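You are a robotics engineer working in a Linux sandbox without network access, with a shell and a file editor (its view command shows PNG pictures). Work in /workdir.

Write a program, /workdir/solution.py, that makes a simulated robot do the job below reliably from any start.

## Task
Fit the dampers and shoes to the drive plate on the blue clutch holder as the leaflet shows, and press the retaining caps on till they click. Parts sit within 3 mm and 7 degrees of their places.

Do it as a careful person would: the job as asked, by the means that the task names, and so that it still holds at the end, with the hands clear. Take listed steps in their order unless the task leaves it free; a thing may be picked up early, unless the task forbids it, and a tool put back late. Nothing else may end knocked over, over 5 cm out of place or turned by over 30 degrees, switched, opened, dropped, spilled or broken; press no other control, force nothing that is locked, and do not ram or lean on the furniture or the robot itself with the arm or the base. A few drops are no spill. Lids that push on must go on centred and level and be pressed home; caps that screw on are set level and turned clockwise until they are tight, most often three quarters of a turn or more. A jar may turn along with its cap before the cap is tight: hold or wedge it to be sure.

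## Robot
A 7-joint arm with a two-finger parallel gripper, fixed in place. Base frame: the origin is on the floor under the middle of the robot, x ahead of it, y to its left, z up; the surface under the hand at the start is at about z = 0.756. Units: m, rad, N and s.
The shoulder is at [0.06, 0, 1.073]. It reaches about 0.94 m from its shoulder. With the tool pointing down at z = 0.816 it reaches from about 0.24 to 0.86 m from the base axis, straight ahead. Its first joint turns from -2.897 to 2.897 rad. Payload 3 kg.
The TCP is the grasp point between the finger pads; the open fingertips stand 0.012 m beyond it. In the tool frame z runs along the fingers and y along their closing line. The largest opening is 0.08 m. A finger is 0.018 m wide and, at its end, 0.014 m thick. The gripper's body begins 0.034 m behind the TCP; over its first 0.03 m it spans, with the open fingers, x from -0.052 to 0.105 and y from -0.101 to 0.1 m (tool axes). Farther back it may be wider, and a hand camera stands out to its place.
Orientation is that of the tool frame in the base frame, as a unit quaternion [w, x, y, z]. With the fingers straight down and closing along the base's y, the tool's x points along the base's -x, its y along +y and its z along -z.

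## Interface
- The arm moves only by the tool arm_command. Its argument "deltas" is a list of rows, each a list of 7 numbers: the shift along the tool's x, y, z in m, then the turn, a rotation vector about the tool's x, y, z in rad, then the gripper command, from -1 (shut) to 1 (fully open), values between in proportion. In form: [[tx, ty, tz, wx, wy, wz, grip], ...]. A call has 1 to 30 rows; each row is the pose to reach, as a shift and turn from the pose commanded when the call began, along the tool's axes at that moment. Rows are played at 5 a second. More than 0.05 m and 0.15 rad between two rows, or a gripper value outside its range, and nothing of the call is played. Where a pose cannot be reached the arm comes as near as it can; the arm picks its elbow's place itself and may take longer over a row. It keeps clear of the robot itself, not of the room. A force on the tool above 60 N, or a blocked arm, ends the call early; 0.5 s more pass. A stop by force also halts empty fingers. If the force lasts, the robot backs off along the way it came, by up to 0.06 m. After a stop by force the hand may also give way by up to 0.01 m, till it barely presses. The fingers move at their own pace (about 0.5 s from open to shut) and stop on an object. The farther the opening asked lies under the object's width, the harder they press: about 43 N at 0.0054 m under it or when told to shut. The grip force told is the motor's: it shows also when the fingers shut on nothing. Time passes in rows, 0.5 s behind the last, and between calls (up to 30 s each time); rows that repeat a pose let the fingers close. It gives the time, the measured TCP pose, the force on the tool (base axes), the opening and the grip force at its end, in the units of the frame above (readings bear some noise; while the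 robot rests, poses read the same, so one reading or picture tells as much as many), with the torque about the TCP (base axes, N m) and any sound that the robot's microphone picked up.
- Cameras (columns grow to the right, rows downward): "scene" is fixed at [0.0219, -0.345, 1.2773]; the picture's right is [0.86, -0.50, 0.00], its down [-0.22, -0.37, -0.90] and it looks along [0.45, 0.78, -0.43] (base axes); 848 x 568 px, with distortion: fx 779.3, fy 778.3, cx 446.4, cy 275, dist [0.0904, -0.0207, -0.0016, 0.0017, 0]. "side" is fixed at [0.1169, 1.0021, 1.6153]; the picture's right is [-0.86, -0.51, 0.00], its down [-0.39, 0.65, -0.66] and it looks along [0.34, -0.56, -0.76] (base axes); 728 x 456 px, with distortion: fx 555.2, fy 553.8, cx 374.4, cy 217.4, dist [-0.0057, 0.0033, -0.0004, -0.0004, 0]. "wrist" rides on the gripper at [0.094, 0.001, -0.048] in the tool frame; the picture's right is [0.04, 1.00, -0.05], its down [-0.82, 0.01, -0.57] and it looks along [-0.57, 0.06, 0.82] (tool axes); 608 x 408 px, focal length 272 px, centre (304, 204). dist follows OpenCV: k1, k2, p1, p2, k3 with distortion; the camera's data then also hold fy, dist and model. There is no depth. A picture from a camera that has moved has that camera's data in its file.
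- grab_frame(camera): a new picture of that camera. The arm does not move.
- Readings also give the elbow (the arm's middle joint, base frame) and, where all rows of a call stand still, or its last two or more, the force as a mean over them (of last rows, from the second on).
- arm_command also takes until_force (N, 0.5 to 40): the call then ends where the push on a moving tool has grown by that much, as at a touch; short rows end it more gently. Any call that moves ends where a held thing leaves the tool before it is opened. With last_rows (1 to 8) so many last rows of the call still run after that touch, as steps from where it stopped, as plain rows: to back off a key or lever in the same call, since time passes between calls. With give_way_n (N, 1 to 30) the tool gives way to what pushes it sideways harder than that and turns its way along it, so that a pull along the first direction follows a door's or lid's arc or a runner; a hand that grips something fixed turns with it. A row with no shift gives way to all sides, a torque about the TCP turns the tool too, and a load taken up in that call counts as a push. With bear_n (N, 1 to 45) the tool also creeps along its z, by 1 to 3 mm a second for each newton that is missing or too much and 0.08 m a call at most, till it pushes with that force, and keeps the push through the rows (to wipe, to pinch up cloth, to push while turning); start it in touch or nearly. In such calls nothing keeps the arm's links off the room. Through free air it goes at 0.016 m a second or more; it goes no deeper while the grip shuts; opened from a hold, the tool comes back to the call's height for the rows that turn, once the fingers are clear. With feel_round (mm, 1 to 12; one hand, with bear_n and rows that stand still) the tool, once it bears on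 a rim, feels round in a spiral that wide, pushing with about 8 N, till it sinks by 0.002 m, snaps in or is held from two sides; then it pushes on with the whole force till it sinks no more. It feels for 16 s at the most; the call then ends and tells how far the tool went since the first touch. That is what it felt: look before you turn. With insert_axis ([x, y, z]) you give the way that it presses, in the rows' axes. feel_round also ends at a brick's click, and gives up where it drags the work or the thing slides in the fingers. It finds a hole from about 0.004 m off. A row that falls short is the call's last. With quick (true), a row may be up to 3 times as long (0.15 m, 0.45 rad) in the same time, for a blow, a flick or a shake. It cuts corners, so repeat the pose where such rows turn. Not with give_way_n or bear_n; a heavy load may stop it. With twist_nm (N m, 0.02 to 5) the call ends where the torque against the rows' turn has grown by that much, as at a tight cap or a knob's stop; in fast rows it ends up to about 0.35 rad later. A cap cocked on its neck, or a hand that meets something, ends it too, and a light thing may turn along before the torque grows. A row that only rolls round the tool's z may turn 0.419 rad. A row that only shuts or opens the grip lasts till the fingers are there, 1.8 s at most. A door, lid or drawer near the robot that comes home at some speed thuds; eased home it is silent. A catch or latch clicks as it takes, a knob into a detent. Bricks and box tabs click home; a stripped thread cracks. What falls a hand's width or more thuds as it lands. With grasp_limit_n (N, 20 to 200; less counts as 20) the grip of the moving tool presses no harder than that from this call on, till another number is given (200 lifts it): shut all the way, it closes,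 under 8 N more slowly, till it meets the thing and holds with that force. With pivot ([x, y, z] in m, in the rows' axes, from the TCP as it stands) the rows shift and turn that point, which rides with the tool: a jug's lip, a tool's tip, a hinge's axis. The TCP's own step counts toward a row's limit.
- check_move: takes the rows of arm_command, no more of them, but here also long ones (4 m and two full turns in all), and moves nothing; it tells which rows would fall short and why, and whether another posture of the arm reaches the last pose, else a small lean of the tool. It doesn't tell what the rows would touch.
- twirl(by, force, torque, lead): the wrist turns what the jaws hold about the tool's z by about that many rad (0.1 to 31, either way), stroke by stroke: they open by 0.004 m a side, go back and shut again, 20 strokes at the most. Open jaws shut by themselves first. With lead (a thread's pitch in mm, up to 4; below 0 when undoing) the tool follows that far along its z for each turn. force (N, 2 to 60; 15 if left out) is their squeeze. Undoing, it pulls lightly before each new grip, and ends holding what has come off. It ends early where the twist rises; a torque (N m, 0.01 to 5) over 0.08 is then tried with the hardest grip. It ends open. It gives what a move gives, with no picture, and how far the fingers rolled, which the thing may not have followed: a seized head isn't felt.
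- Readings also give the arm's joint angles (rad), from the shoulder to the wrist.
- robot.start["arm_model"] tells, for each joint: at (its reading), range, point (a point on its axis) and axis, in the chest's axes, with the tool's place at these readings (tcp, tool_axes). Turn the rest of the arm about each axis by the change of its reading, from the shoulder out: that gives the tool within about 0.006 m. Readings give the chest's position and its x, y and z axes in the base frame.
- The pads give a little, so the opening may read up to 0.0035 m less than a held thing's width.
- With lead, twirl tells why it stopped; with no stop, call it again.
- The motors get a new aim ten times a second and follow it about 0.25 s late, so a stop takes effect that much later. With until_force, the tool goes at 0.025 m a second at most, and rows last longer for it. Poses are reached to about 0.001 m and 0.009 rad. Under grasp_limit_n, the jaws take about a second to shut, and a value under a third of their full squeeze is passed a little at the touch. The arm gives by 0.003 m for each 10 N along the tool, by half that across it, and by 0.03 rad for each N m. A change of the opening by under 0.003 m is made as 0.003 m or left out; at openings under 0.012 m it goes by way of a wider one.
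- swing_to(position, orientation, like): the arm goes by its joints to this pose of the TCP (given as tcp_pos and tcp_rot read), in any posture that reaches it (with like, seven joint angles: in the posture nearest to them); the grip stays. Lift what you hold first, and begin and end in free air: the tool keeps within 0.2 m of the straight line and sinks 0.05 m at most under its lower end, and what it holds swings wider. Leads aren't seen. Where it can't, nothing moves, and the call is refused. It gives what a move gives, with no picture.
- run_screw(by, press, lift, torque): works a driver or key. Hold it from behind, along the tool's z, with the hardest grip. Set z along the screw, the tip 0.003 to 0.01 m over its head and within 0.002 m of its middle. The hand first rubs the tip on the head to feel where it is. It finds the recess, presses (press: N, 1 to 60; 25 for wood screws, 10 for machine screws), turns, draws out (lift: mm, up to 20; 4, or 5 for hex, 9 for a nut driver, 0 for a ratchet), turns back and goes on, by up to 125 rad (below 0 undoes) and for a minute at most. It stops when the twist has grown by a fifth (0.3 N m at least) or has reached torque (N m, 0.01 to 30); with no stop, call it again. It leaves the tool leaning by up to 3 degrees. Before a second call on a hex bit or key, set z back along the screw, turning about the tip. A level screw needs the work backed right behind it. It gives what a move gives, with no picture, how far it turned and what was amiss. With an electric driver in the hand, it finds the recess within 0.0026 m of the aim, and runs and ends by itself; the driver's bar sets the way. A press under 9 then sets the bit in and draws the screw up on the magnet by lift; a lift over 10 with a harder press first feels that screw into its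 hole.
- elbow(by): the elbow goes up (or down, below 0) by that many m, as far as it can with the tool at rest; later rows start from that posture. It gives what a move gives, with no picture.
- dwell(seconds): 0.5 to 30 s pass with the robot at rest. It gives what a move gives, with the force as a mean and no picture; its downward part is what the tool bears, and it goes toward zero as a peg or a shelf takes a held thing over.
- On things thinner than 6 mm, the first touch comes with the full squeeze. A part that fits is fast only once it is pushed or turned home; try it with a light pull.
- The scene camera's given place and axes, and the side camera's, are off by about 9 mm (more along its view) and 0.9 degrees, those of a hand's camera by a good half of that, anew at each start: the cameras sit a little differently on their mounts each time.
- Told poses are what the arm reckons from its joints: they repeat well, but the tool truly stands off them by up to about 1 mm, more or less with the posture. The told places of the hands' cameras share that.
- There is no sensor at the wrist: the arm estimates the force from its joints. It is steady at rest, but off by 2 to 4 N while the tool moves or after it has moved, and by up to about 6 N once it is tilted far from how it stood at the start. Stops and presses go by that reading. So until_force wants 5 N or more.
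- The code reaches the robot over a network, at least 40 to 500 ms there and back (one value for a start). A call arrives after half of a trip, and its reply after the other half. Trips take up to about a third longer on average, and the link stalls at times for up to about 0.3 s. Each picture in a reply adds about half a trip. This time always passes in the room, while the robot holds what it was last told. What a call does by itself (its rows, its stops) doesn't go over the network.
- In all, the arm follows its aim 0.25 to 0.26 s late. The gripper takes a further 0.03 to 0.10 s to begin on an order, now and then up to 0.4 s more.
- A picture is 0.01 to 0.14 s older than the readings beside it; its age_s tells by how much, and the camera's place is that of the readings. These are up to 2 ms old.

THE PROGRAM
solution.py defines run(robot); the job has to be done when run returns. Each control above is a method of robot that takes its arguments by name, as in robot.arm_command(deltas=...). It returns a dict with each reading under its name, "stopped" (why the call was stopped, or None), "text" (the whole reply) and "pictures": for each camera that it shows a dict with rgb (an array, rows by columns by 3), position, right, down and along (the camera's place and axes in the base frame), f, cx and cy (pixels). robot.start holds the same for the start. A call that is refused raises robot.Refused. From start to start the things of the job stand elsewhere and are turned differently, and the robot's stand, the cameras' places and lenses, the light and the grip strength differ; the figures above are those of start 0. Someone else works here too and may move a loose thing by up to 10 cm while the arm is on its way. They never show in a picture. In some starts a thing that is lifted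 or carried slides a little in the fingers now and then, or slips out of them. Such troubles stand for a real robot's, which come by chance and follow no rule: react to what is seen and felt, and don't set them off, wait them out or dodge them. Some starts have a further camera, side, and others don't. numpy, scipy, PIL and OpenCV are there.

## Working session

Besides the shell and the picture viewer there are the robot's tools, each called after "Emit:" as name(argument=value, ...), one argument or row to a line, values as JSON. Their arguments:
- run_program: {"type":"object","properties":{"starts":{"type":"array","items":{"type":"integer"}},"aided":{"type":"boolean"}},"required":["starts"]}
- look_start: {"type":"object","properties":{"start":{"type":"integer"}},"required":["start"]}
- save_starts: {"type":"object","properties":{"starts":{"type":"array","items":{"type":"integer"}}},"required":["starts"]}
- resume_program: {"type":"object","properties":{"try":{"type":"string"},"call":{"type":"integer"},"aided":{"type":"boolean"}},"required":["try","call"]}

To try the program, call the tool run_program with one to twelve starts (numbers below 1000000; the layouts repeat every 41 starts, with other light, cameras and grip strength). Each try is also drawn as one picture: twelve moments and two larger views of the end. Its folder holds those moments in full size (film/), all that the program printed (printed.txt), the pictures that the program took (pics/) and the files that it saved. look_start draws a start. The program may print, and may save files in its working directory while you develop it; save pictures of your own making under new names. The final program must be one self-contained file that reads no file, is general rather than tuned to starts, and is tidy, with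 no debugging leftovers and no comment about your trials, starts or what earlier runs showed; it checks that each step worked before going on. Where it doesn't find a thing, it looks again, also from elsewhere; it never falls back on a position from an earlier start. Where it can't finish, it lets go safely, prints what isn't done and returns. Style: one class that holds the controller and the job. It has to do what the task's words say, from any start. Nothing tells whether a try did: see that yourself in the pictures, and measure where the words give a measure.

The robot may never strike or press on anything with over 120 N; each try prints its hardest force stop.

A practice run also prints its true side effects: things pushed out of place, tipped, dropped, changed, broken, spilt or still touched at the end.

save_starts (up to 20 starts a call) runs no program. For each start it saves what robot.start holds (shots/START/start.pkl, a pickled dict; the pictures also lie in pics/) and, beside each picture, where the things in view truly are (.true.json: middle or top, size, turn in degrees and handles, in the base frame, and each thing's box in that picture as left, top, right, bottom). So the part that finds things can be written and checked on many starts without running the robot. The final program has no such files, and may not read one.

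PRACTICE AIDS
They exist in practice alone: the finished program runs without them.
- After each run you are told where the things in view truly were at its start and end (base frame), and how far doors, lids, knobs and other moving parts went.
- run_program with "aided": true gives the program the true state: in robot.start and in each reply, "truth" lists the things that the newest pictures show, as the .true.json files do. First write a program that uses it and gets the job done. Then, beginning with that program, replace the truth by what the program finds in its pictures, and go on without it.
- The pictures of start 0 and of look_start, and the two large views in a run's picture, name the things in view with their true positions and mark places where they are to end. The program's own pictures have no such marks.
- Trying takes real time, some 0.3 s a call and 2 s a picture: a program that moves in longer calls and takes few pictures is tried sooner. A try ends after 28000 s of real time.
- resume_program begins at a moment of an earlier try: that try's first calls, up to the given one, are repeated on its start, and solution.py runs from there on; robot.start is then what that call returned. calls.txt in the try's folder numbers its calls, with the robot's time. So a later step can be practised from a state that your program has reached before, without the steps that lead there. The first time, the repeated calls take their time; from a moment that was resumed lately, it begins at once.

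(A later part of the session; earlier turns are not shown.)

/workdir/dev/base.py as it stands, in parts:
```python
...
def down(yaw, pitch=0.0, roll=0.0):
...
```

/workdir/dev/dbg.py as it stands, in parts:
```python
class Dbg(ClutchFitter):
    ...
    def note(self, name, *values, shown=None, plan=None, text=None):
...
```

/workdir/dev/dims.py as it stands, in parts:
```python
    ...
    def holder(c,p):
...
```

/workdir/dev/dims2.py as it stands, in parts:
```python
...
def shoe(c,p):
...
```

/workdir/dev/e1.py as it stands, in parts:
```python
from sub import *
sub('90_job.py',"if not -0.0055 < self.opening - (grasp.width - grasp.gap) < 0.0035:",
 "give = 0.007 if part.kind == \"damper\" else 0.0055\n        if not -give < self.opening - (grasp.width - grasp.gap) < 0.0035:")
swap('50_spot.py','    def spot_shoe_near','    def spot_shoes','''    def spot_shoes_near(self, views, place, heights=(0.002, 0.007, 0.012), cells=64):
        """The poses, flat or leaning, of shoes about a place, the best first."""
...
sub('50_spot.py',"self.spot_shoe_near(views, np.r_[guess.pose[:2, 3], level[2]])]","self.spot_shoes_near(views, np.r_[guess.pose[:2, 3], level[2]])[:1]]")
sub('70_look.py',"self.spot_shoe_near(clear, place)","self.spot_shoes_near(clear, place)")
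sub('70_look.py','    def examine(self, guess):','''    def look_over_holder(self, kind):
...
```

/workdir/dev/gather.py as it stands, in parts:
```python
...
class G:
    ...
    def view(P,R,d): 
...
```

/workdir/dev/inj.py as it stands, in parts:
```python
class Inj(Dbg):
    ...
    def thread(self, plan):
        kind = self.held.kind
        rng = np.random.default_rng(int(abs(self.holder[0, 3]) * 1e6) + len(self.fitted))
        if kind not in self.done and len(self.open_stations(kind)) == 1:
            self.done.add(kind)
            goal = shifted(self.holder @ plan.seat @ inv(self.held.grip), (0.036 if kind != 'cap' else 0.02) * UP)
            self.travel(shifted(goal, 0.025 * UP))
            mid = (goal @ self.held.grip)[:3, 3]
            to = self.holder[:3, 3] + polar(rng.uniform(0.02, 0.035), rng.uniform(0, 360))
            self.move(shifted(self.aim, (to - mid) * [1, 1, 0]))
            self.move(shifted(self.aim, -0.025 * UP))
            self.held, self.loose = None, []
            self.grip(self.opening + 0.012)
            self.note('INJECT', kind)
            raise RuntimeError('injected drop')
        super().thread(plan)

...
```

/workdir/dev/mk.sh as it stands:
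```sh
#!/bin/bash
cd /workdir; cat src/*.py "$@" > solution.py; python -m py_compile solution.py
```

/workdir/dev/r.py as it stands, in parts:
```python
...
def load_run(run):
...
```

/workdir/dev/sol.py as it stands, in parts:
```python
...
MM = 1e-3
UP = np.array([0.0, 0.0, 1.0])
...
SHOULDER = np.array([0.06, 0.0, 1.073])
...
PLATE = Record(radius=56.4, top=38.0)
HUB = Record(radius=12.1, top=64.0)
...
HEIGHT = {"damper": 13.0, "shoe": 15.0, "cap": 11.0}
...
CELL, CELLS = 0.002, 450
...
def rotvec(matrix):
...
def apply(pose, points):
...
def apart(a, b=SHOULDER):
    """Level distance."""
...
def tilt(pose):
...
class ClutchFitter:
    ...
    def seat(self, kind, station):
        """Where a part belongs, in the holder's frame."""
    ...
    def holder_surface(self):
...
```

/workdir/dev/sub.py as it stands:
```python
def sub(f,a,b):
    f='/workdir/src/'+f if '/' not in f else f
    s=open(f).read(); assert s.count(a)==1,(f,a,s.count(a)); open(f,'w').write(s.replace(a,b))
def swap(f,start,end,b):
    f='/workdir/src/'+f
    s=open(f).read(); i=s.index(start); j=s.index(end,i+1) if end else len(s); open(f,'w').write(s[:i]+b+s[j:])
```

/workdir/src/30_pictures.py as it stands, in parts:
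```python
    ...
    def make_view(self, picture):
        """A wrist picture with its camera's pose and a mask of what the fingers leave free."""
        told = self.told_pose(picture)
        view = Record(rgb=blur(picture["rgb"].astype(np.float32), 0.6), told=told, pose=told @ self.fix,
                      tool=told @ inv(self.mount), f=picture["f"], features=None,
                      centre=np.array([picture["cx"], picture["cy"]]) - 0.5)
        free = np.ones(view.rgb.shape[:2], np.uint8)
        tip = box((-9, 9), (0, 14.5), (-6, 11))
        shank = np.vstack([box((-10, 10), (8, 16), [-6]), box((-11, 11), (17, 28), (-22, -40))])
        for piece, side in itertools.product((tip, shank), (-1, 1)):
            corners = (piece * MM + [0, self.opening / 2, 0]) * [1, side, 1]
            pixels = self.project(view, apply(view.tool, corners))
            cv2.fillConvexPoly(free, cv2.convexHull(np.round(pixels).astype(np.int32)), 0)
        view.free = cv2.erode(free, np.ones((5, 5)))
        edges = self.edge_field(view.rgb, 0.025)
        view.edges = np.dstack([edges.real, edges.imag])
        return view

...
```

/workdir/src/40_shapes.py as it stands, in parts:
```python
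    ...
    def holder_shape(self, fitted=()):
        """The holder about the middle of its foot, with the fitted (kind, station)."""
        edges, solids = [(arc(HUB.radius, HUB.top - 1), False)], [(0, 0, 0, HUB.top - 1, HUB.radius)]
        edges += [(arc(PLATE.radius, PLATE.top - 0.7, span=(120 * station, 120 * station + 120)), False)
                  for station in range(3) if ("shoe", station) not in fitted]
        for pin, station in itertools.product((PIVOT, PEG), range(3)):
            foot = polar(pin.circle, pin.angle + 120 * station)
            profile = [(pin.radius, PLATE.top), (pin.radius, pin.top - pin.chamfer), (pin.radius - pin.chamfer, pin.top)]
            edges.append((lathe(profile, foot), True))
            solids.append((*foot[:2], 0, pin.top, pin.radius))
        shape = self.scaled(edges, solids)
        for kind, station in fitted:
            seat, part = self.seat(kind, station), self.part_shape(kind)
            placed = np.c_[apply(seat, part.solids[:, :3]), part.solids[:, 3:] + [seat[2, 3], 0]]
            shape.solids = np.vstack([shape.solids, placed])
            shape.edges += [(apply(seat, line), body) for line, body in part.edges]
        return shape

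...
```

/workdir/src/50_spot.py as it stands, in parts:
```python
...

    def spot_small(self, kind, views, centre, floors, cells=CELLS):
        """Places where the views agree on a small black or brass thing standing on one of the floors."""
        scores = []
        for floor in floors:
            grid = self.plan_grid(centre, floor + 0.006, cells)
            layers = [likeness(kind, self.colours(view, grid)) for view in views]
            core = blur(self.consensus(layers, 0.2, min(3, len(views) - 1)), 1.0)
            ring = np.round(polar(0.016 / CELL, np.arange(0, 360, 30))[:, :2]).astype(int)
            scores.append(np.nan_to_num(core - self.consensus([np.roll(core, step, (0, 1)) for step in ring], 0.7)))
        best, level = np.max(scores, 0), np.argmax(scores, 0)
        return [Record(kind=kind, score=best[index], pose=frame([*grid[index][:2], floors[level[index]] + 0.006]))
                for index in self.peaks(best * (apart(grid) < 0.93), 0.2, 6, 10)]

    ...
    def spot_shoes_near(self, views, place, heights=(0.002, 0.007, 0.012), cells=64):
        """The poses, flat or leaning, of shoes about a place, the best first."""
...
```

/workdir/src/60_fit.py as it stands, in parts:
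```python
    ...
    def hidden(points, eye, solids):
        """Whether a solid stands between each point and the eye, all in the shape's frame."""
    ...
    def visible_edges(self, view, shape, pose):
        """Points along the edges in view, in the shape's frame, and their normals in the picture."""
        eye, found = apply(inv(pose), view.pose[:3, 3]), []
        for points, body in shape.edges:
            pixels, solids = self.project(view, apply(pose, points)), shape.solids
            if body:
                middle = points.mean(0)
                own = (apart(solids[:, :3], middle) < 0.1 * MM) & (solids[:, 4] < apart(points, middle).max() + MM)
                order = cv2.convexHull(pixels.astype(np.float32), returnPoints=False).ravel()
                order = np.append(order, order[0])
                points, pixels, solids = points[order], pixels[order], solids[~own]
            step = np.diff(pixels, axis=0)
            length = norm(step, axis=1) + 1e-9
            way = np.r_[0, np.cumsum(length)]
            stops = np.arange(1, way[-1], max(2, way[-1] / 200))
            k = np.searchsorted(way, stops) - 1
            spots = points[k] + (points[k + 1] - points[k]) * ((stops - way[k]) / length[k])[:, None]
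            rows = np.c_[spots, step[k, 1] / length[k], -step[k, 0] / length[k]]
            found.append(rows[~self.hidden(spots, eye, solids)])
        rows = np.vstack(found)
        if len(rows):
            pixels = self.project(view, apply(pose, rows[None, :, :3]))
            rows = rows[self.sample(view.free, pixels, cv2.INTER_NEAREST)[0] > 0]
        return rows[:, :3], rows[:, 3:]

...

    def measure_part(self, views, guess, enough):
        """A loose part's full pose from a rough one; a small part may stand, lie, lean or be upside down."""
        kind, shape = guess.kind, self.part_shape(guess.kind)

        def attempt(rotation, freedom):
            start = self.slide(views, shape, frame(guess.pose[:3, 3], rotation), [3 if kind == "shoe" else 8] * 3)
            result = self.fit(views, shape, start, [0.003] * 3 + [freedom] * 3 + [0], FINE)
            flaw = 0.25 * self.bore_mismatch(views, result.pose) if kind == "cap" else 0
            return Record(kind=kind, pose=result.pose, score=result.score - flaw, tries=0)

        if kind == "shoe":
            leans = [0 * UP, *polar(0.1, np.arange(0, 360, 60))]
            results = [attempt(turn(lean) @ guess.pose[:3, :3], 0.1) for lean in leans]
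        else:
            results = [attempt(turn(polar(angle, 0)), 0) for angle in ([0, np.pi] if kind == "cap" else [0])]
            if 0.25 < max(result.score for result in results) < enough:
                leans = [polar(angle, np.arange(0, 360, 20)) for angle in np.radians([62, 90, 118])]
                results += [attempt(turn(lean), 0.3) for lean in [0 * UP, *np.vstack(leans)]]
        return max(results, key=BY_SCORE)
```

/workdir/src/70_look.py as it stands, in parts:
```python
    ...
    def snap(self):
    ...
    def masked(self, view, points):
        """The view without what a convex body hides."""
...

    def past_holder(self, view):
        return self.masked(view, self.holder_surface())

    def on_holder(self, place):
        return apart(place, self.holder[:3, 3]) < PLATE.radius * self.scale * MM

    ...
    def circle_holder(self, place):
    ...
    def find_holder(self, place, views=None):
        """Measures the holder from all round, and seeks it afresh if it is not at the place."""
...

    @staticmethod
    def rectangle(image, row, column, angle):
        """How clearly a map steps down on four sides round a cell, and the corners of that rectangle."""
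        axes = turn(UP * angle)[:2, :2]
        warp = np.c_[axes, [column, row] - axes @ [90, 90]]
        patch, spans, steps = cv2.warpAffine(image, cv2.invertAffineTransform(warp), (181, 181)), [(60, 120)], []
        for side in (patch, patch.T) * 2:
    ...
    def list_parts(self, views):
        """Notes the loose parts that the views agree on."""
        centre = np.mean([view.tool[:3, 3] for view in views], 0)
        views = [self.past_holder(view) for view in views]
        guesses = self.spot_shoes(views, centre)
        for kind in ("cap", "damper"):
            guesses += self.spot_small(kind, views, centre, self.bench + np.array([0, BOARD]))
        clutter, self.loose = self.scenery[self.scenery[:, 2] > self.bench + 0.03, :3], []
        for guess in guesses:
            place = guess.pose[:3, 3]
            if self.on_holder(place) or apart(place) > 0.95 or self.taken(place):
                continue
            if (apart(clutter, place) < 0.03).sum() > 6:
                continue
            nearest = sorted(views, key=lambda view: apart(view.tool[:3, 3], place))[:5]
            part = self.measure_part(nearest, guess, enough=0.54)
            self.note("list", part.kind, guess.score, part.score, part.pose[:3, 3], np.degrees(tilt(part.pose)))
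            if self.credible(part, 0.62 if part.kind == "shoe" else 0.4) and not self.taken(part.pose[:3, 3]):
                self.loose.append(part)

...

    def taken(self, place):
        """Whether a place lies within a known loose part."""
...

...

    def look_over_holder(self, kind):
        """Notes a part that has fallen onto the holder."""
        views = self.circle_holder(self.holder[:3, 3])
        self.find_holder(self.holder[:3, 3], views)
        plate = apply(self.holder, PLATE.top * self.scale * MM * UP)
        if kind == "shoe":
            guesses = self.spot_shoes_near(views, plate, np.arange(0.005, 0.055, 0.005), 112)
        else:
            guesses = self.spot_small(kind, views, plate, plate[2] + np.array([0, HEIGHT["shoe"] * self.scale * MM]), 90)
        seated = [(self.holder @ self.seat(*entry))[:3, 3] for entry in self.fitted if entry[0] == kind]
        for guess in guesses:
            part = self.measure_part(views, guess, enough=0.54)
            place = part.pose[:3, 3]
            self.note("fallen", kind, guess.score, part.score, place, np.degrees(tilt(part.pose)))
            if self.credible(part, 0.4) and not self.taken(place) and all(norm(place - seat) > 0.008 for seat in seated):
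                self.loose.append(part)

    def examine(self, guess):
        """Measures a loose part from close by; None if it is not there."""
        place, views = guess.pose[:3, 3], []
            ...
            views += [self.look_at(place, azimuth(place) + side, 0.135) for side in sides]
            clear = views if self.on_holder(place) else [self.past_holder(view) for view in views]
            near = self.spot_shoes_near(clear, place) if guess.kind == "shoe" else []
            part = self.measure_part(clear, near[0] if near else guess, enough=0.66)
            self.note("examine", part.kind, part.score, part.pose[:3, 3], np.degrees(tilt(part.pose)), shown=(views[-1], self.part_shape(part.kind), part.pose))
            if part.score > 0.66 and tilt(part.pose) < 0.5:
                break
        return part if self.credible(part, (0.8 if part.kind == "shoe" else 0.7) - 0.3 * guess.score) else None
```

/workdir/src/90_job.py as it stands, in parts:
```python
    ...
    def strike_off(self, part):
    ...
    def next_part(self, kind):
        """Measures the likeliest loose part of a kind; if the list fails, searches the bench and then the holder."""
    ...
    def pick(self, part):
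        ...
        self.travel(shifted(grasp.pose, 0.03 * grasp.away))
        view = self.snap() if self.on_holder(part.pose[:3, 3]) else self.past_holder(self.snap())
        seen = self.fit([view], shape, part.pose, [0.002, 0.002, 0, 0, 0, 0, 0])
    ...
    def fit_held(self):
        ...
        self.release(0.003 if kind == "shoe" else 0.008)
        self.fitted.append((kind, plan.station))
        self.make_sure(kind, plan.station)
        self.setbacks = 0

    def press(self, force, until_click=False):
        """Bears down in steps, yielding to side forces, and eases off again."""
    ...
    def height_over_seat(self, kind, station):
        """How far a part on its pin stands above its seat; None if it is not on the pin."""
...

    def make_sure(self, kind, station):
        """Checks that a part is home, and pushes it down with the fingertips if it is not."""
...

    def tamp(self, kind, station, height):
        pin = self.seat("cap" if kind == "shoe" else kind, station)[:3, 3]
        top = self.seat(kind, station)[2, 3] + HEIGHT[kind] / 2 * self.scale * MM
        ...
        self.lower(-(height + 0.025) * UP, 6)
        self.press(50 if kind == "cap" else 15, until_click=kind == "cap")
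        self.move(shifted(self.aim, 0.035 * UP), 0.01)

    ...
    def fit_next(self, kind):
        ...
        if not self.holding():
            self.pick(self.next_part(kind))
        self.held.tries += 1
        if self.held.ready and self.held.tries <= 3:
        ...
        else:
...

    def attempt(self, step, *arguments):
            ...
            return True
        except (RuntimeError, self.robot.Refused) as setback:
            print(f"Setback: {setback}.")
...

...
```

```bash
cd /workdir/dev && cat > e2.py <<'EOF'
from sub import *
swap('70_look.py','        seated = [(self.holder @ self.seat(*entry))','    def examine','''        for guess in guesses:
            if self.on_holder(guess.pose[:3, 3]) and not self.is_fitted(guess):
                part = self.measure_part(views, guess, hopeless=0, enough=0.54)
                self.note("fallen", kind, guess.score, part.score, part.pose[:3, 3], np.degrees(tilt(part.pose)))
                self.enlist(part)

''')
swap('70_look.py','            if self.credible(part, 0.62 if','    def taken','''            self.enlist(part)

    def enlist(self, part):
        if self.credible(part, 0.62 if part.kind == "shoe" else 0.4) and not self.taken(part.pose[:3, 3]):
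            self.loose.append(part)

    def credible(self, part, least):
        """Whether a match is loose, stands above the bench unlike a stain, and is good; setbacks lower the bar."""
        good = part.score > least - 0.025 * min(self.setbacks, 4)
        return good and part.pose[2, 3] > self.bench + 0.0025 and not self.is_fitted(part)

    def is_fitted(self, part):
        place = apply(inv(self.holder), part.pose[:3, 3])
        return any(kind == part.kind and norm(place - self.seat(kind, station)[:3, 3]) < 0.008
                   for kind, station in self.fitted)

''')
sub('70_look.py','self.measure_part(nearest, guess, enough=0.54)','self.measure_part(nearest, guess, hopeless=0.25, enough=0.54)')
swap('70_look.py','            near = self.spot_shoes_near','            self.note("examine"','''            near = self.spot_shoes_near(clear, place) if guess.kind == "shoe" else []
            near = [shoe for shoe in near if apart(shoe.pose[:3, 3], place) < 0.02] + near[:1] + [guess]
            part = self.measure_part(clear, near[0], hopeless=0.25 * (tilt(guess.pose) < 0.5), enough=0.66)
''')
sub('60_fit.py','def measure_part(self, views, guess, enough):','def measure_part(self, views, guess, hopeless, enough):')
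sub('60_fit.py','''        """A loose part's full pose from a rough one; a small part may stand, lie, lean or be upside down."""''',
'''        """A loose part's full pose from a rough one.

        A small part is also tried lying and leaning, unless its score standing is hopeless or good enough.
        """''')
sub('60_fit.py','if 0.25 < max(result','if hopeless < max(result')
sub('50_spot.py','def spot_small(self, kind, views, centre, floors, cells=CELLS):','def spot_small(self, kind, views, centre, floors, cells=CELLS, least=0.2):')
sub('50_spot.py','< 0.93), 0.2, 6, 10)]','< 0.93), least, 6, 10)]')
sub('70_look.py','''            guesses = self.spot_small(kind, views, plate, plate[2] + np.array([0, HEIGHT["shoe"] * self.scale * MM]), 90)''',
'''            floors = plate[2] + np.array([0, HEIGHT["shoe"]][:1 + (kind == "cap")]) * self.scale * MM
            guesses = self.spot_small(kind, views, plate, floors, 64, 0.08)''')
EOF
python e2.py; cat > q10.py <<'EOF'
from r import *
import time
for s,k,kind in ((7,2,'damper'),(10,2,'damper'),(12,2,'damper'),(14,2,'damper'),(18,2,'damper'),(16,5,'shoe'),(17,8,'cap')):
    at=load_run(f'024_start{s}'); n=len(at.S)
    idx=[i for i in range(n) if len(at.S[i]['fitted'])==k and at.S[i]['held'] is None and at.S[i]['pose'][2,3]<at.S[i]['bench']+.25 ]
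    first=next(i for i in idx if at.S[i-1]['pose'][2,3]>at.S[i]['bench']+.28 and all(i+j in idx for j in range(6)))
    V=[at(i)[1] for i in range(first,first+6)]; c=at(first+6)[0]; c.setbacks=1; c.loose=[]
    c.circle_holder=lambda p:V; c.find_holder=lambda *a:None
    np.set_printoptions(precision=3,suppress=True)
    c.note=lambda *a,**k:print('  ',*[np.round(x,3) if not isinstance(x,str) else x for x in a])
    print(s,[(np.round(t['centre'],3),t.get('tilt')) for t in c.truth if kind in t['name'] and 'board' not in t['name']]); t=time.time(); c.look_over_holder(kind); print(len(c.loose),time.time()-t)
EOF
python q10.py
```

```text
7 [(array([0.467, 0.388, 0.814]), 90), (array([0.469, 0.334, 0.815]), 0), (array([0.472, 0.405, 0.815]), 0)]
   fallen damper 0.271 0.426 [0.467 0.388 0.814] 88.847
   fallen damper 0.235 0.25 [0.503 0.325 0.822] 7.474
   fallen damper 0.226 0.191 [0.441 0.37  0.804] 93.952
   fallen damper 0.154 0.559 [0.471 0.405 0.814] 0.0
   fallen damper 0.107 0.218 [0.492 0.373 0.804] 120.252
   fallen damper 0.107 0.122 [0.498 0.344 0.811] 114.688
1 18.645045280456543
10 [(array([0.348, 0.539, 0.81 ]), 0), (array([0.329, 0.605, 0.81 ]), 0), (array([0.309, 0.598, 0.81 ]), 90)]
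   fallen damper 0.326 0.651 [0.348 0.539 0.811] 0.0
   fallen damper 0.234 0.397 [0.309 0.597 0.812] 83.662
   fallen damper 0.204 0.295 [0.282 0.555 0.81 ] 0.0
   fallen damper 0.191 0.266 [0.309 0.595 0.816] 84.91
   fallen damper 0.164 0.232 [0.271 0.56  0.8  ] 86.254
   fallen damper 0.13 0.225 [0.318 0.569 0.801] 119.464
   fallen damper 0.124 0.245 [0.302 0.53  0.815] 91.131
   fallen damper 0.115 0.542 [0.329 0.604 0.811] 0.0
1 21.77401638031006
12 [(array([0.295, 0.59 , 0.795]), 0), (array([0.29 , 0.656, 0.795]), 0), (array([0.265, 0.645, 0.795]), 90)]
   fallen damper 0.327 0.403 [0.265 0.645 0.795] 88.86
   fallen damper 0.308 0.185 [0.236 0.593 0.786] 88.177
   fallen damper 0.219 0.403 [0.265 0.645 0.795] 88.86
   fallen damper 0.181 0.224 [0.316 0.616 0.802] 4.579
   fallen damper 0.133 0.2 [0.266 0.613 0.799] 118.938
   fallen damper 0.113 0.312 [0.234 0.619 0.794] 8.262
1 21.677226543426514
14 [(array([0.353, 0.578, 0.816]), 0), (array([0.368, 0.653, 0.816]), 90), (array([0.311, 0.64 , 0.816]), 0)]
   fallen damper 0.395 0.51 [0.369 0.653 0.816] 92.288
   fallen damper 0.244 0.175 [0.392 0.653 0.806] 121.78
   fallen damper 0.212 0.51 [0.369 0.653 0.816] 92.03
   fallen damper 0.181 0.229 [0.306 0.606 0.815] 120.098
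   fallen damper 0.164 0.244 [0.385 0.596 0.812] 90.565
   fallen damper 0.147 0.658 [0.312 0.64  0.816] 0.0
1 18.170759439468384
18 [(array([0.364, 0.54 , 0.802]), 90), (array([0.33 , 0.541, 0.802]), 0), (array([0.334, 0.475, 0.802]), 0)]
   fallen damper 0.388 0.483 [0.365 0.539 0.8  ] 90.122
   fallen damper 0.207 0.278 [0.369 0.469 0.809] 8.253
   fallen damper 0.138 0.749 [0.331 0.54  0.801] 0.0
   fallen damper 0.13 0.203 [0.35  0.513 0.791] 70.566
   fallen damper 0.125 0.181 [0.384 0.475 0.794] 107.064
   fallen damper 0.124 0.221 [0.304 0.506 0.792] 84.093
   fallen damper 0.124 0.48 [0.365 0.539 0.8  ] 89.749
1 20.737338304519653
16 [(array([0.327, 0.463, 0.811]), 36), (array([0.366, 0.486, 0.801]), 0), (array([0.317, 0.512, 0.801]), 0)]
   fallen shoe 0.45 0.806 [0.325 0.461 0.813] 35.596
   fallen shoe 0.265 0.203 [0.364 0.524 0.802] 5.001
1 4.4491965770721436
17 [(array([0.274, 0.429, 0.819]), 0), (array([0.309, 0.385, 0.806]), 144), (array([0.316, 0.365, 0.819]), 0)]
   fallen cap 0.633 0.38 [0.312 0.384 0.807] 116.104
   fallen cap 0.134 0.768 [0.275 0.429 0.818] 0.0
1 6.120195150375366
```

```bash
cd /workdir/dev && cat > e3.py <<'EOF'
from sub import *
sub('30_pictures.py','f=picture["f"], features=None,','f=picture["f"], features=None, screens=np.zeros((0, 5)),')
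sub('60_fit.py','''        rows = np.vstack(found)
        if len(rows):
''','''        rows = np.vstack(found)
        if len(view.screens):
            rows = rows[~self.hidden(apply(pose, rows[:, :3]), view.pose[:3, 3], view.screens)]
        if len(rows):
''')
swap('70_look.py','    def past_holder','    def on_holder','''    def past_holder(self, view, place=SHOULDER):
        """The view without what the holder hides of a place on it or off it."""
        if self.on_holder(place):
            return Record(**{**vars(view), "screens": self.placed(self.holder, self.holder_shape(self.fitted).solids)})
        return self.masked(view, self.holder_surface())

''')
sub('40_shapes.py','''            placed = np.c_[apply(seat, part.solids[:, :3]), part.solids[:, 3:] + [seat[2, 3], 0]]
            shape.solids = np.vstack([shape.solids, placed])
''','''            shape.solids = np.vstack([shape.solids, self.placed(seat, part.solids)])
''')
sub('40_shapes.py','''    @staticmethod
    def shoe_outline''','''    @staticmethod
    def placed(pose, solids):
        return np.c_[apply(pose, solids[:, :3]), solids[:, 3:] + [pose[2, 3], 0]]

    @staticmethod
    def shoe_outline''')
sub('70_look.py','clear = views if self.on_holder(place) else [self.past_holder(view) for view in views]','clear = [self.past_holder(view, place) for view in views]')
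sub('90_job.py','self.snap() if self.on_holder(part.pose[:3, 3]) else self.past_holder(self.snap())','self.past_holder(self.snap(), part.pose[:3, 3])')
sub('70_look.py','''        for guess in guesses:
            if self.on_holder(guess''','''        views = [self.past_holder(view, plate) for view in views]
        for guess in guesses:
            if self.on_holder(guess''')
sub('70_look.py','''        return part if self.credible(part, (0.8 if part.kind == "shoe" else 0.7) - 0.3 * guess.score) else None''',
'''        trust = 1 if self.on_holder(place) else guess.score
        return part if self.credible(part, (0.8 if part.kind == "shoe" else 0.7) - 0.3 * trust) else None''')
swap('70_look.py','    def is_fitted','    def taken','''    def station_of(self, part):
        """The station on whose pin a part sits, or None."""
        for station in range(3):
            off = inv(self.holder @ self.seat(part.kind, station)) @ part.pose
            if norm(off[:3, 3]) < 0.008 and (part.kind != "shoe" or abs(rotvec(off)[2]) < 0.12):
                return station
        return None

    def is_fitted(self, part):
        return (part.kind, self.station_of(part)) in self.fitted

''')
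sub('90_job.py','''        self.fitted.append((kind, plan.station))
        self.make_sure(kind, plan.station)
        self.setbacks = 0
''','''        self.make_sure(kind, plan.station)
''')
swap('90_job.py','    def make_sure','        pin = self.seat("cap" if kind == "shoe"','''    def drive_home(self, kind, station):
        """Pushes a part down, ever harder, for as long as it stands proud; False if it does not end up home."""
        height = self.height_over_seat(kind, station)
        for force in (50, 50) if kind == "cap" else (15, 30, 45):
            if height is None or (self.clicked if kind == "cap" else height < 0.002):
                return height is not None
            self.tamp(kind, station, height, force)
            height = self.height_over_seat(kind, station)
        return height is not None and (self.clicked or height < (0.001 if kind == "cap" else 0.003))

    def make_sure(self, kind, station):
        """Counts a part on its pin as fitted once it is seen, and a cap also heard, to be home."""
        home = False
        self.fitted.append((kind, station))
        try:
            home = self.drive_home(kind, station)
        finally:
            if not home:
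                self.fitted.remove((kind, station))
        if not home:
            raise RuntimeError(f"the {kind} is not home on its pin")
        self.setbacks = 0

    def tamp(self, kind, station, height, force):
        """Presses on a part with the fingertips."""
''')
sub('90_job.py','self.press(50 if kind == "cap" else 15, until_click=kind == "cap")','self.press(force, until_click=kind == "cap")')
sub('90_job.py','''            self.pick(self.next_part(kind))
''','''            part = self.next_part(kind)
            if self.station_of(part) is not None:
                self.strike_off(part)
                self.make_sure(kind, self.station_of(part))
                return
            self.pick(part)
''')
sub('90_job.py','except (RuntimeError, self.robot.Refused) as setback','except (RuntimeError, ValueError, IndexError, cv2.error, self.robot.Refused) as setback')
EOF
python e3.py; python q10.py | grep -v "damper 0\.[0-9]* 0\.[12]"
```

```text
7 [(array([0.467, 0.388, 0.814]), 90), (array([0.469, 0.334, 0.815]), 0), (array([0.472, 0.405, 0.815]), 0)]
   fallen damper 0.271 0.437 [0.467 0.388 0.814] 88.468
   fallen damper 0.154 0.559 [0.471 0.405 0.814] 0.0
   fallen damper 0.107 0.505 [0.493 0.374 0.804] 49.031
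2 17.062086820602417
10 [(array([0.348, 0.539, 0.81 ]), 0), (array([0.329, 0.605, 0.81 ]), 0), (array([0.309, 0.598, 0.81 ]), 90)]
   fallen damper 0.326 0.648 [0.349 0.539 0.811] 0.0
   fallen damper 0.234 0.449 [0.309 0.598 0.812] 86.587
   fallen damper 0.191 0.313 [0.32  0.577 0.804] 107.932
   fallen damper 0.13 0.488 [0.317 0.559 0.81 ] 120.664
   fallen damper 0.115 0.561 [0.329 0.604 0.811] 0.0
2 20.063578605651855
12 [(array([0.295, 0.59 , 0.795]), 0), (array([0.29 , 0.656, 0.795]), 0), (array([0.265, 0.645, 0.795]), 90)]
   fallen damper 0.327 0.482 [0.265 0.645 0.795] 88.673
   fallen damper 0.219 0.482 [0.265 0.645 0.795] 88.673
   fallen damper 0.133 0.482 [0.267 0.618 0.792] 115.197
   fallen damper 0.113 0.31 [0.234 0.619 0.794] 8.204
2 20.308454990386963
14 [(array([0.353, 0.578, 0.816]), 0), (array([0.368, 0.653, 0.816]), 90), (array([0.311, 0.64 , 0.816]), 0)]
   fallen damper 0.395 0.564 [0.369 0.653 0.816] 87.666
   fallen damper 0.212 0.562 [0.369 0.653 0.816] 87.406
   fallen damper 0.147 0.647 [0.312 0.64  0.816] 0.0
1 17.773233890533447
18 [(array([0.364, 0.54 , 0.802]), 90), (array([0.33 , 0.541, 0.802]), 0), (array([0.334, 0.475, 0.802]), 0)]
   fallen damper 0.388 0.564 [0.365 0.539 0.801] 86.274
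   fallen damper 0.138 0.749 [0.331 0.54  0.801] 0.0
   fallen damper 0.13 0.453 [0.349 0.502 0.799] 121.302
   fallen damper 0.124 0.568 [0.365 0.539 0.8  ] 88.888
2 19.661775588989258
16 [(array([0.327, 0.463, 0.811]), 36), (array([0.366, 0.486, 0.801]), 0), (array([0.317, 0.512, 0.801]), 0)]
   fallen shoe 0.45 0.808 [0.325 0.461 0.813] 35.605
   fallen shoe 0.265 0.176 [0.363 0.523 0.804] 7.71
1 4.4364914894104
17 [(array([0.274, 0.429, 0.819]), 0), (array([0.309, 0.385, 0.806]), 144), (array([0.316, 0.365, 0.819]), 0)]
   fallen cap 0.633 0.397 [0.311 0.385 0.808] 61.718
   fallen cap 0.134 0.741 [0.274 0.429 0.819] 0.0
1 6.609425783157349
```

```bash
cd /workdir/dev && cat > e4.py <<'EOF'
from sub import *
swap('70_look.py','    def look_over_holder','    def examine','''    def look_over_holder(self, kind):
        """Notes a part that has fallen onto the holder."""
        views, size = self.circle_holder(self.holder[:3, 3]), self.scale * MM
        self.find_holder(self.holder[:3, 3], views)
        plate = apply(self.holder, PLATE.top * size * UP)
        views = [self.past_holder(view, plate) for view in views]
        if kind == "shoe":
            guesses = self.spot_shoes_near(views, plate, np.arange(0.005, 0.055, 0.005), 112)
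        else:
            floors = [plate[2], plate[2] + (kind == "cap") * HEIGHT["shoe"] * size]
            guesses = self.spot_small(kind, views, plate, floors, 64, 0.08)
        for guess in guesses:
            if self.on_holder(guess.pose[:3, 3]) and not self.is_fitted(guess):
                part = self.measure_part(views, guess, hopeless=0, enough=0.54)
                self.note("fallen", kind, guess.score, part.score, part.pose[:3, 3], np.degrees(tilt(part.pose)))
                if kind == "shoe" or apart(part.pose[:3, 3], plate) > HUB.radius * size + 0.004:
                    self.enlist(part)

''')
EOF
python e4.py; sed -i 's/len(self.open_stations(kind)) == 1:/len(self.open_stations(kind)) == 1:/' inj.py; ./mk.sh dev/dbg.py dev/inj.py && echo ok
```

```text
ok
```

Emit:
run_program(
  starts=[7,10,12,14,16,18,24,25],
  aided=true,
)

```text
start 7: the program ran to its end; ended at 487 s after 248 calls; force stops 0; side effects: none; picture: runs/025_start7/film.png
truly, at the start (base frame, m): clutch holder middle [0.49, 0.369, 0.802], turned -165.0 degrees; rubber damper middle [0.613, 0.26, 0.786], turned 84.0 degrees; clutch shoe middle [0.398, 0.579, 0.788], turned 7.0 degrees; rubber damper middle [0.615, 0.196, 0.786], turned -97.0 degrees; clutch shoe middle [0.528, 0.594, 0.788], turned 136.0 degrees; rubber damper middle [0.561, 0.251, 0.786], turned -28.0 degrees; clutch shoe middle [0.458, 0.489, 0.788], turned -31.0 degrees; retaining cap middle [0.501, 0.191, 0.785], turned -78.0 degrees; retaining cap middle [0.501, 0.146, 0.785], turned -51.0 degrees; retaining cap middle [0.644, 0.234, 0.785], turned 140.0 degrees; damper board middle [0.567, 0.215, 0.775], turned -80.0 degrees; broken clip middle [0.693, 0.434, 0.771],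 turned -78.0 degrees
truly, at the end (base frame, m): clutch holder middle [0.49, 0.369, 0.802], turned -165.0 degrees; rubber damper middle [0.468, 0.334, 0.815], turned 86.0 degrees; clutch shoe middle [0.398, 0.579, 0.788], turned 7.0 degrees; rubber damper middle [0.516, 0.377, 0.815], turned -145.0 degrees; clutch shoe middle [0.528, 0.594, 0.788], turned 136.0 degrees; rubber damper middle [0.471, 0.405, 0.815], turned 30.0 degrees; clutch shoe middle [0.458, 0.489, 0.788], turned -31.0 degrees; retaining cap middle [0.501, 0.191, 0.785], turned -78.0 degrees; retaining cap middle [0.501, 0.146, 0.785], turned -51.0 degrees; retaining cap middle [0.644, 0.234, 0.785], turned 140.0 degrees; damper board middle [0.567, 0.215, 0.775], turned -80.0 degrees
Setback: injected drop.
Setback: something is in the way to the damper.
Setback: something is in the way to the damper.
Setback: something is in the way to the damper.
Setback: something is in the way to the damper.
Not done: 1 damper(s), 3 shoe(s), 3 cap(s) not fitted.

start 10: the program ran to its end; ended at 1151 s after 632 calls; force stops 0; side effects: none; picture: runs/025_start10/film.png
truly, at the start (base frame, m): clutch holder middle [0.32, 0.566, 0.798], turned 154.0 degrees; rubber damper middle [0.436, 0.416, 0.783], turned 68.0 degrees; clutch shoe middle [0.16, 0.695, 0.784], turned -146.0 degrees; rubber damper middle [0.469, 0.499, 0.783], turned 124.0 degrees; clutch shoe middle [0.224, 0.723, 0.784], turned -176.0 degrees; rubber damper middle [0.342, 0.435, 0.773], turned 51.0 degrees; clutch shoe middle [0.284, 0.79, 0.784], turned 176.0 degrees; retaining cap middle [0.526, 0.445, 0.782], turned 45.0 degrees; retaining cap middle [0.47, 0.361, 0.782], turned 83.0 degrees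; retaining cap middle [0.439, 0.531, 0.772], turned -98.0 degrees; damper board middle [0.463, 0.427, 0.771], turned -41.0 degrees; broken clip middle [0.461, 0.659, 0.768], turned -99.0 degrees
truly, at the end (base frame, m): clutch holder middle [0.319, 0.566, 0.798], turned 155.0 degrees; rubber damper middle [0.348, 0.538, 0.81], turned 121.0 degrees; clutch shoe middle [0.343, 0.59, 0.811], turned 4.0 degrees; rubber damper middle [0.329, 0.604, 0.81], turned 120.0 degrees; clutch shoe middle [0.328, 0.533, 0.811], turned -116.0 degrees; rubber damper middle [0.281, 0.554, 0.81], turned 146.0 degrees; clutch shoe middle [0.286, 0.573, 0.811], turned 124.0 degrees; retaining cap middle [0.301, 0.527, 0.825], turned 71.0 degrees; retaining cap middle [0.297, 0.572, 0.811], turned -103.0 degrees; retaining cap middle [0.362, 0.569, 0.825], turned -149.0 degrees; damper board middle [0.463, 0.427, 0.771], turned -41.0 degrees
Setback: injected drop.
Setback: something is in the way to the damper.
Setback: injected drop.
Setback: injected drop.
Setback: there is no room or reach for the hand.
Setback: there is no room or reach for the hand.
Setback: there is no room or reach for the hand.
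Setback: something is in the way to the cap.
Not done: 1 cap(s) not fitted.

start 12: the program ran to its end; ended at 1008 s after 534 calls; force stops 0; side effects: none; picture: runs/025_start12/film.png
truly, at the start (base frame, m): clutch holder middle [0.273, 0.622, 0.783], turned 143.0 degrees; rubber damper middle [0.408, 0.515, 0.769], turned -60.0 degrees; clutch shoe middle [0.137, 0.652, 0.77], turned -105.0 degrees; rubber damper middle [0.303, 0.49, 0.759], turned -40.0 degrees; clutch shoe middle [0.054, 0.704, 0.77], turned -144.0 degrees; rubber damper middle [0.356, 0.495, 0.769], turned -114.0 degrees; clutch shoe middle [0.081, 0.841, 0.77], turned 12.0 degrees; retaining cap middle [0.433, 0.502, 0.768], turned -55.0 degrees; retaining cap middle [0.418, 0.556, 0.768], turned -145.0 degrees; retaining cap middle [0.423, 0.627, 0.768], turned -64.0 degrees; shoe board middle [0.12, 0.774, 0.758], turned -23.0 degrees
truly, at the end (base frame, m): clutch holder middle [0.273, 0.623, 0.783], turned 143.0 degrees; rubber damper middle [0.295, 0.591, 0.795], turned 10.0 degrees; clutch shoe middle [0.276, 0.59, 0.796], turned -128.0 degrees; rubber damper middle [0.289, 0.657, 0.795], turned -65.0 degrees; clutch shoe middle [0.3, 0.641, 0.796], turned -8.0 degrees; rubber damper middle [0.236, 0.619, 0.795], turned -69.0 degrees; clutch shoe middle [0.231, 0.709, 0.76], turned 83.0 degrees; retaining cap middle [0.433, 0.502, 0.768], turned -55.0 degrees; retaining cap middle [0.418, 0.556, 0.768], turned -145.0 degrees; retaining cap middle [0.423, 0.627, 0.768], turned -64.0 degrees; damper board middle [0.4, 0.555, 0.757], turned -35.0 degrees
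Setback: injected drop.
Setback: the part slipped out of the fingers.
Setback: no loose shoe is to be seen.
Setback: no loose shoe is to be seen.
Setback: no loose shoe is to be seen.
Setback: there is no room or reach for the hand.
Setback: there is no room or reach for the hand.
Not done: 1 shoe(s), 3 cap(s) not fitted.

start 14: the program ran to its end; ended at 422 s after 247 calls; force stops 0; side effects: none; picture: runs/025_start14/film.png
truly, at the start (base frame, m): clutch holder middle [0.35, 0.621, 0.803], turned 112.0 degrees; rubber damper middle [0.492, 0.525, 0.785], turned -79.0 degrees; clutch shoe middle [0.189, 0.787, 0.786], turned -64.0 degrees; rubber damper middle [0.431, 0.474, 0.785], turned -3.0 degrees; clutch shoe middle [0.254, 0.72, 0.786], turned -78.0 degrees; rubber damper middle [0.572, 0.486, 0.785], turned -176.0 degrees; clutch shoe middle [0.335, 0.796, 0.786], turned -11.0 degrees; retaining cap middle [0.506, 0.492, 0.784], turned 27.0 degrees; retaining cap middle [0.456, 0.417, 0.784], turned -133.0 degrees; retaining cap middle [0.481, 0.453, 0.784], turned 148.0 degrees
truly, at the end (base frame, m): clutch holder middle [0.35, 0.621, 0.803], turned 112.0 degrees; rubber damper middle [0.311, 0.64, 0.816], turned -31.0 degrees; clutch shoe middle [0.189, 0.787, 0.786], turned -64.0 degrees; rubber damper middle [0.361, 0.655, 0.816], turned -26.0 degrees; clutch shoe middle [0.254, 0.72, 0.786], turned -78.0 degrees; rubber damper middle [0.353, 0.578, 0.816], turned -150.0 degrees; clutch shoe middle [0.335, 0.796, 0.786], turned -11.0 degrees; retaining cap middle [0.506, 0.492, 0.784], turned 27.0 degrees; retaining cap middle [0.456, 0.417, 0.784], turned -133.0 degrees; retaining cap middle [0.481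, 0.453, 0.784], turned 148.0 degrees; damper board middle [0.496, 0.492, 0.773], turned -44.0 degrees
Setback: injected drop.
Setback: something is in the way to the damper.
Setback: something is in the way to the damper.
Setback: something is in the way to the damper.
Setback: something is in the way to the damper.
Not done: 1 damper(s), 3 shoe(s), 3 cap(s) not fitted.

start 16: the program ran to its end; ended at 690 s after 376 calls; force stops 0; side effects: none; picture: runs/025_start16/film.png
truly, at the start (base frame, m): clutch holder middle [0.333, 0.486, 0.788], turned -11.0 degrees; rubber damper middle [0.435, 0.28, 0.775], turned 80.0 degrees; clutch shoe middle [0.11, 0.575, 0.775], turned 59.0 degrees; rubber damper middle [0.303, 0.349, 0.765], turned 162.0 degrees; clutch shoe middle [0.176, 0.656, 0.775], turned -80.0 degrees; rubber damper middle [0.446, 0.334, 0.775], turned -128.0 degrees; clutch shoe middle [0.242, 0.666, 0.775], turned 140.0 degrees; retaining cap middle [0.466, 0.385, 0.774], turned 163.0 degrees; retaining cap middle [0.406, 0.437, 0.764], turned -118.0 degrees; retaining cap middle [0.491, 0.328, 0.774], turned -140.0 degrees; damper board middle [0.43, 0.329, 0.764], turned -33.0 degrees; broken clip middle [0.476, 0.534, 0.76], turned -72.0 degrees; shoe board middle [0.17, 0.652, 0.763], turned -44.0 degrees; hand file middle [0.623, 0.587, 0.763], turned -14.0 degrees; snap ring middle [0.584, 0.686, 0.803], turned -1.0 degrees; ring gear middle [0.584, 0.686, 0.793], turned -1.0 degrees
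truly, at the end (base frame, m): clutch holder middle [0.335, 0.485, 0.788], turned -10.0 degrees; rubber damper middle [0.367, 0.505, 0.8], turned 12.0 degrees; clutch shoe middle [0.342, 0.464, 0.812], turned -131.0 degrees; rubber damper middle [0.336, 0.448, 0.8], turned 169.0 degrees; clutch shoe middle [0.367, 0.486, 0.801], turned -41.0 degrees; rubber damper middle [0.302, 0.503, 0.8], turned -59.0 degrees; clutch shoe middle [0.319, 0.512, 0.801], turned 79.0 degrees; retaining cap middle [0.466, 0.385, 0.774], turned 163.0 degrees; retaining cap middle [0.406, 0.437, 0.764], turned -118.0 degrees; retaining cap middle [0.491, 0.328, 0.774], turned -140.0 degrees; damper board middle [0.43, 0.329, 0.764], turned -33.0 degrees; broken clip middle [0.476, 0.534, 0.76], turned -72.0 degrees; shoe board middle [0.17, 0.652, 0.763], turned -44.0 degrees
Setback: injected drop.
Setback: injected drop.
Setback: there is no room or reach for the hand.
Setback: there is no room or reach for the hand.
Setback: something is in the way to the shoe.
Setback: something is in the way to the shoe.
Not done: 1 shoe(s), 3 cap(s) not fitted.

start 18: the program ran to its end; ended at 952 s after 581 calls; force stops 0; side effects: none; picture: runs/025_start18/film.png
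truly, at the start (base frame, m): clutch holder middle [0.351, 0.509, 0.79], turned -38.0 degrees; rubber damper middle [0.476, 0.32, 0.775], turned 48.0 degrees; clutch shoe middle [0.138, 0.544, 0.776], turned 91.0 degrees; rubber damper middle [0.453, 0.36, 0.775], turned 15.0 degrees; clutch shoe middle [0.214, 0.607, 0.776], turned 83.0 degrees; rubber damper middle [0.445, 0.256, 0.775], turned 129.0 degrees; clutch shoe middle [0.25, 0.714, 0.776], turned -92.0 degrees; retaining cap middle [0.409, 0.383, 0.765], turned -18.0 degrees; retaining cap middle [0.433, 0.288, 0.774], turned -144.0 degrees; retaining cap middle [0.533, 0.345, 0.774], turned -94.0 degrees; damper board middle [0.486, 0.304, 0.764], turned -11.0 degrees; broken clip middle [0.485, 0.51, 0.761], turned -8.0 degrees
truly, at the end (base frame, m): clutch holder middle [0.35, 0.508, 0.79], turned -40.0 degrees; rubber damper middle [0.387, 0.509, 0.802], turned 17.0 degrees; clutch shoe middle [0.322, 0.49, 0.803], turned 169.0 degrees; rubber damper middle [0.329, 0.54, 0.802], turned 47.0 degrees; clutch shoe middle [0.348, 0.54, 0.803], turned 49.0 degrees; rubber damper middle [0.332, 0.474, 0.802], turned 107.0 degrees; clutch shoe middle [0.377, 0.493, 0.803], turned -69.0 degrees; retaining cap middle [0.309, 0.514, 0.816], turned 55.0 degrees; retaining cap middle [0.364, 0.469, 0.816], turned -133.0 degrees; retaining cap middle [0.376, 0.539, 0.816], turned -62.0 degrees; damper board middle [0.486, 0.304, 0.764], turned -11.0 degrees; broken clip middle [0.485, 0.51, 0.761], turned -8.0 degrees; shoe board middle [0.224, 0.613, 0.764], turned -42.0 degrees
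Setback: injected drop.
Setback: something is in the way to the damper.
Setback: injected drop.
Setback: injected drop.
All dampers, shoes and caps are fitted.

start 24: the program ran to its end; ended at 1391 s after 635 calls; force stops 0; side effects: none; picture: runs/025_start24/film.png
truly, at the start (base frame, m): clutch holder middle [0.323, 0.605, 0.794], turned 121.0 degrees; rubber damper middle [0.418, 0.435, 0.779], turned 61.0 degrees; clutch shoe middle [0.15, 0.572, 0.776], turned 62.0 degrees; rubber damper middle [0.435, 0.363, 0.779], turned 156.0 degrees; clutch shoe middle [0.155, 0.674, 0.781], turned 106.0 degrees; rubber damper middle [0.435, 0.545, 0.769], turned 12.0 degrees; clutch shoe middle [0.223, 0.745, 0.781], turned 4.0 degrees; retaining cap middle [0.511, 0.46, 0.778], turned 8.0 degrees; retaining cap middle [0.383, 0.399, 0.778], turned -13.0 degrees; retaining cap middle [0.373, 0.37, 0.768], turned 74.0 degrees; damper board middle [0.459, 0.446, 0.768], turned -33.0 degrees; shoe board middle [0.198, 0.707, 0.768], turned -46.0 degrees
truly, at the end (base frame, m): clutch holder middle [0.323, 0.606, 0.794], turned 122.0 degrees; rubber damper middle [0.351, 0.633, 0.806], turned 25.0 degrees; clutch shoe middle [0.3, 0.63, 0.807], turned 91.0 degrees; rubber damper middle [0.286, 0.616, 0.806], turned -80.0 degrees; clutch shoe middle [0.314, 0.574, 0.807], turned -149.0 degrees; rubber damper middle [0.333, 0.568, 0.806], turned -58.0 degrees; clutch shoe middle [0.355, 0.614, 0.807], turned -28.0 degrees; retaining cap middle [0.322, 0.647, 0.82], turned 24.0 degrees; retaining cap middle [0.305, 0.614, 0.807], turned -171.0 degrees; retaining cap middle [0.36, 0.587, 0.82], turned 84.0 degrees; damper board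 middle [0.459, 0.446, 0.768], turned -33.0 degrees; shoe board middle [0.198, 0.707, 0.768], turned -46.0 degrees
Setback: injected drop.
Setback: injected drop.
Setback: the part slipped out of the fingers.
Setback: injected drop.
Setback: there is no room or reach for the hand.
Setback: there is no room or reach for the hand.
Setback: something is in the way to the cap.
Setback: something is in the way to the cap.
Not done: 1 cap(s) not fitted.

start 25: the program ran to its end; ended at 707 s after 363 calls; force stops 0; side effects: none; picture: runs/025_start25/film.png
truly, at the start (base frame, m): clutch holder middle [0.464, 0.404, 0.799], turned -154.0 degrees; rubber damper middle [0.545, 0.252, 0.784], turned -46.0 degrees; clutch shoe middle [0.322, 0.537, 0.786], turned 142.0 degrees; rubber damper middle [0.507, 0.223, 0.784], turned -173.0 degrees; clutch shoe middle [0.444, 0.625, 0.786], turned -2.0 degrees; rubber damper middle [0.497, 0.294, 0.775], turned -163.0 degrees; clutch shoe middle [0.501, 0.565, 0.786], turned -96.0 degrees; retaining cap middle [0.584, 0.267, 0.783], turned 16.0 degrees; retaining cap middle [0.605, 0.294, 0.783], turned -116.0 degrees; retaining cap middle [0.635, 0.264, 0.783], turned 1.0 degrees; damper board middle [0.584, 0.23, 0.773], turned -44.0 degrees; shoe board middle [0.402, 0.556, 0.774], turned -51.0 degrees
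truly, at the end (base frame, m): clutch holder middle [0.463, 0.404, 0.799], turned -154.0 degrees; rubber damper middle [0.435, 0.415, 0.811], turned -89.0 degrees; clutch shoe middle [0.322, 0.537, 0.786], turned 142.0 degrees; rubber damper middle [0.449, 0.368, 0.811], turned -160.0 degrees; clutch shoe middle [0.444, 0.625, 0.786], turned -2.0 degrees; rubber damper middle [0.441, 0.433, 0.811], turned -147.0 degrees; clutch shoe middle [0.501, 0.565, 0.786], turned -96.0 degrees; retaining cap middle [0.584, 0.267, 0.783], turned 16.0 degrees; retaining cap middle [0.605, 0.294, 0.783], turned -116.0 degrees; retaining cap middle [0.635, 0.264, 0.783], turned 1.0 degrees; damper board middle [0.584, 0.23, 0.773], turned -44.0 degrees; shoe board middle [0.402, 0.556, 0.774], turned -51.0 degrees
Setback: the damper is no longer where it was.
Setback: the part slipped out of the fingers.
Setback: injected drop.
Setback: no loose damper is to be seen.
Setback: no loose damper is to be seen.
Setback: no loose damper is to be seen.
Setback: no loose damper is to be seen.
Not done: 1 damper(s), 3 shoe(s), 3 cap(s) not fitted.
```

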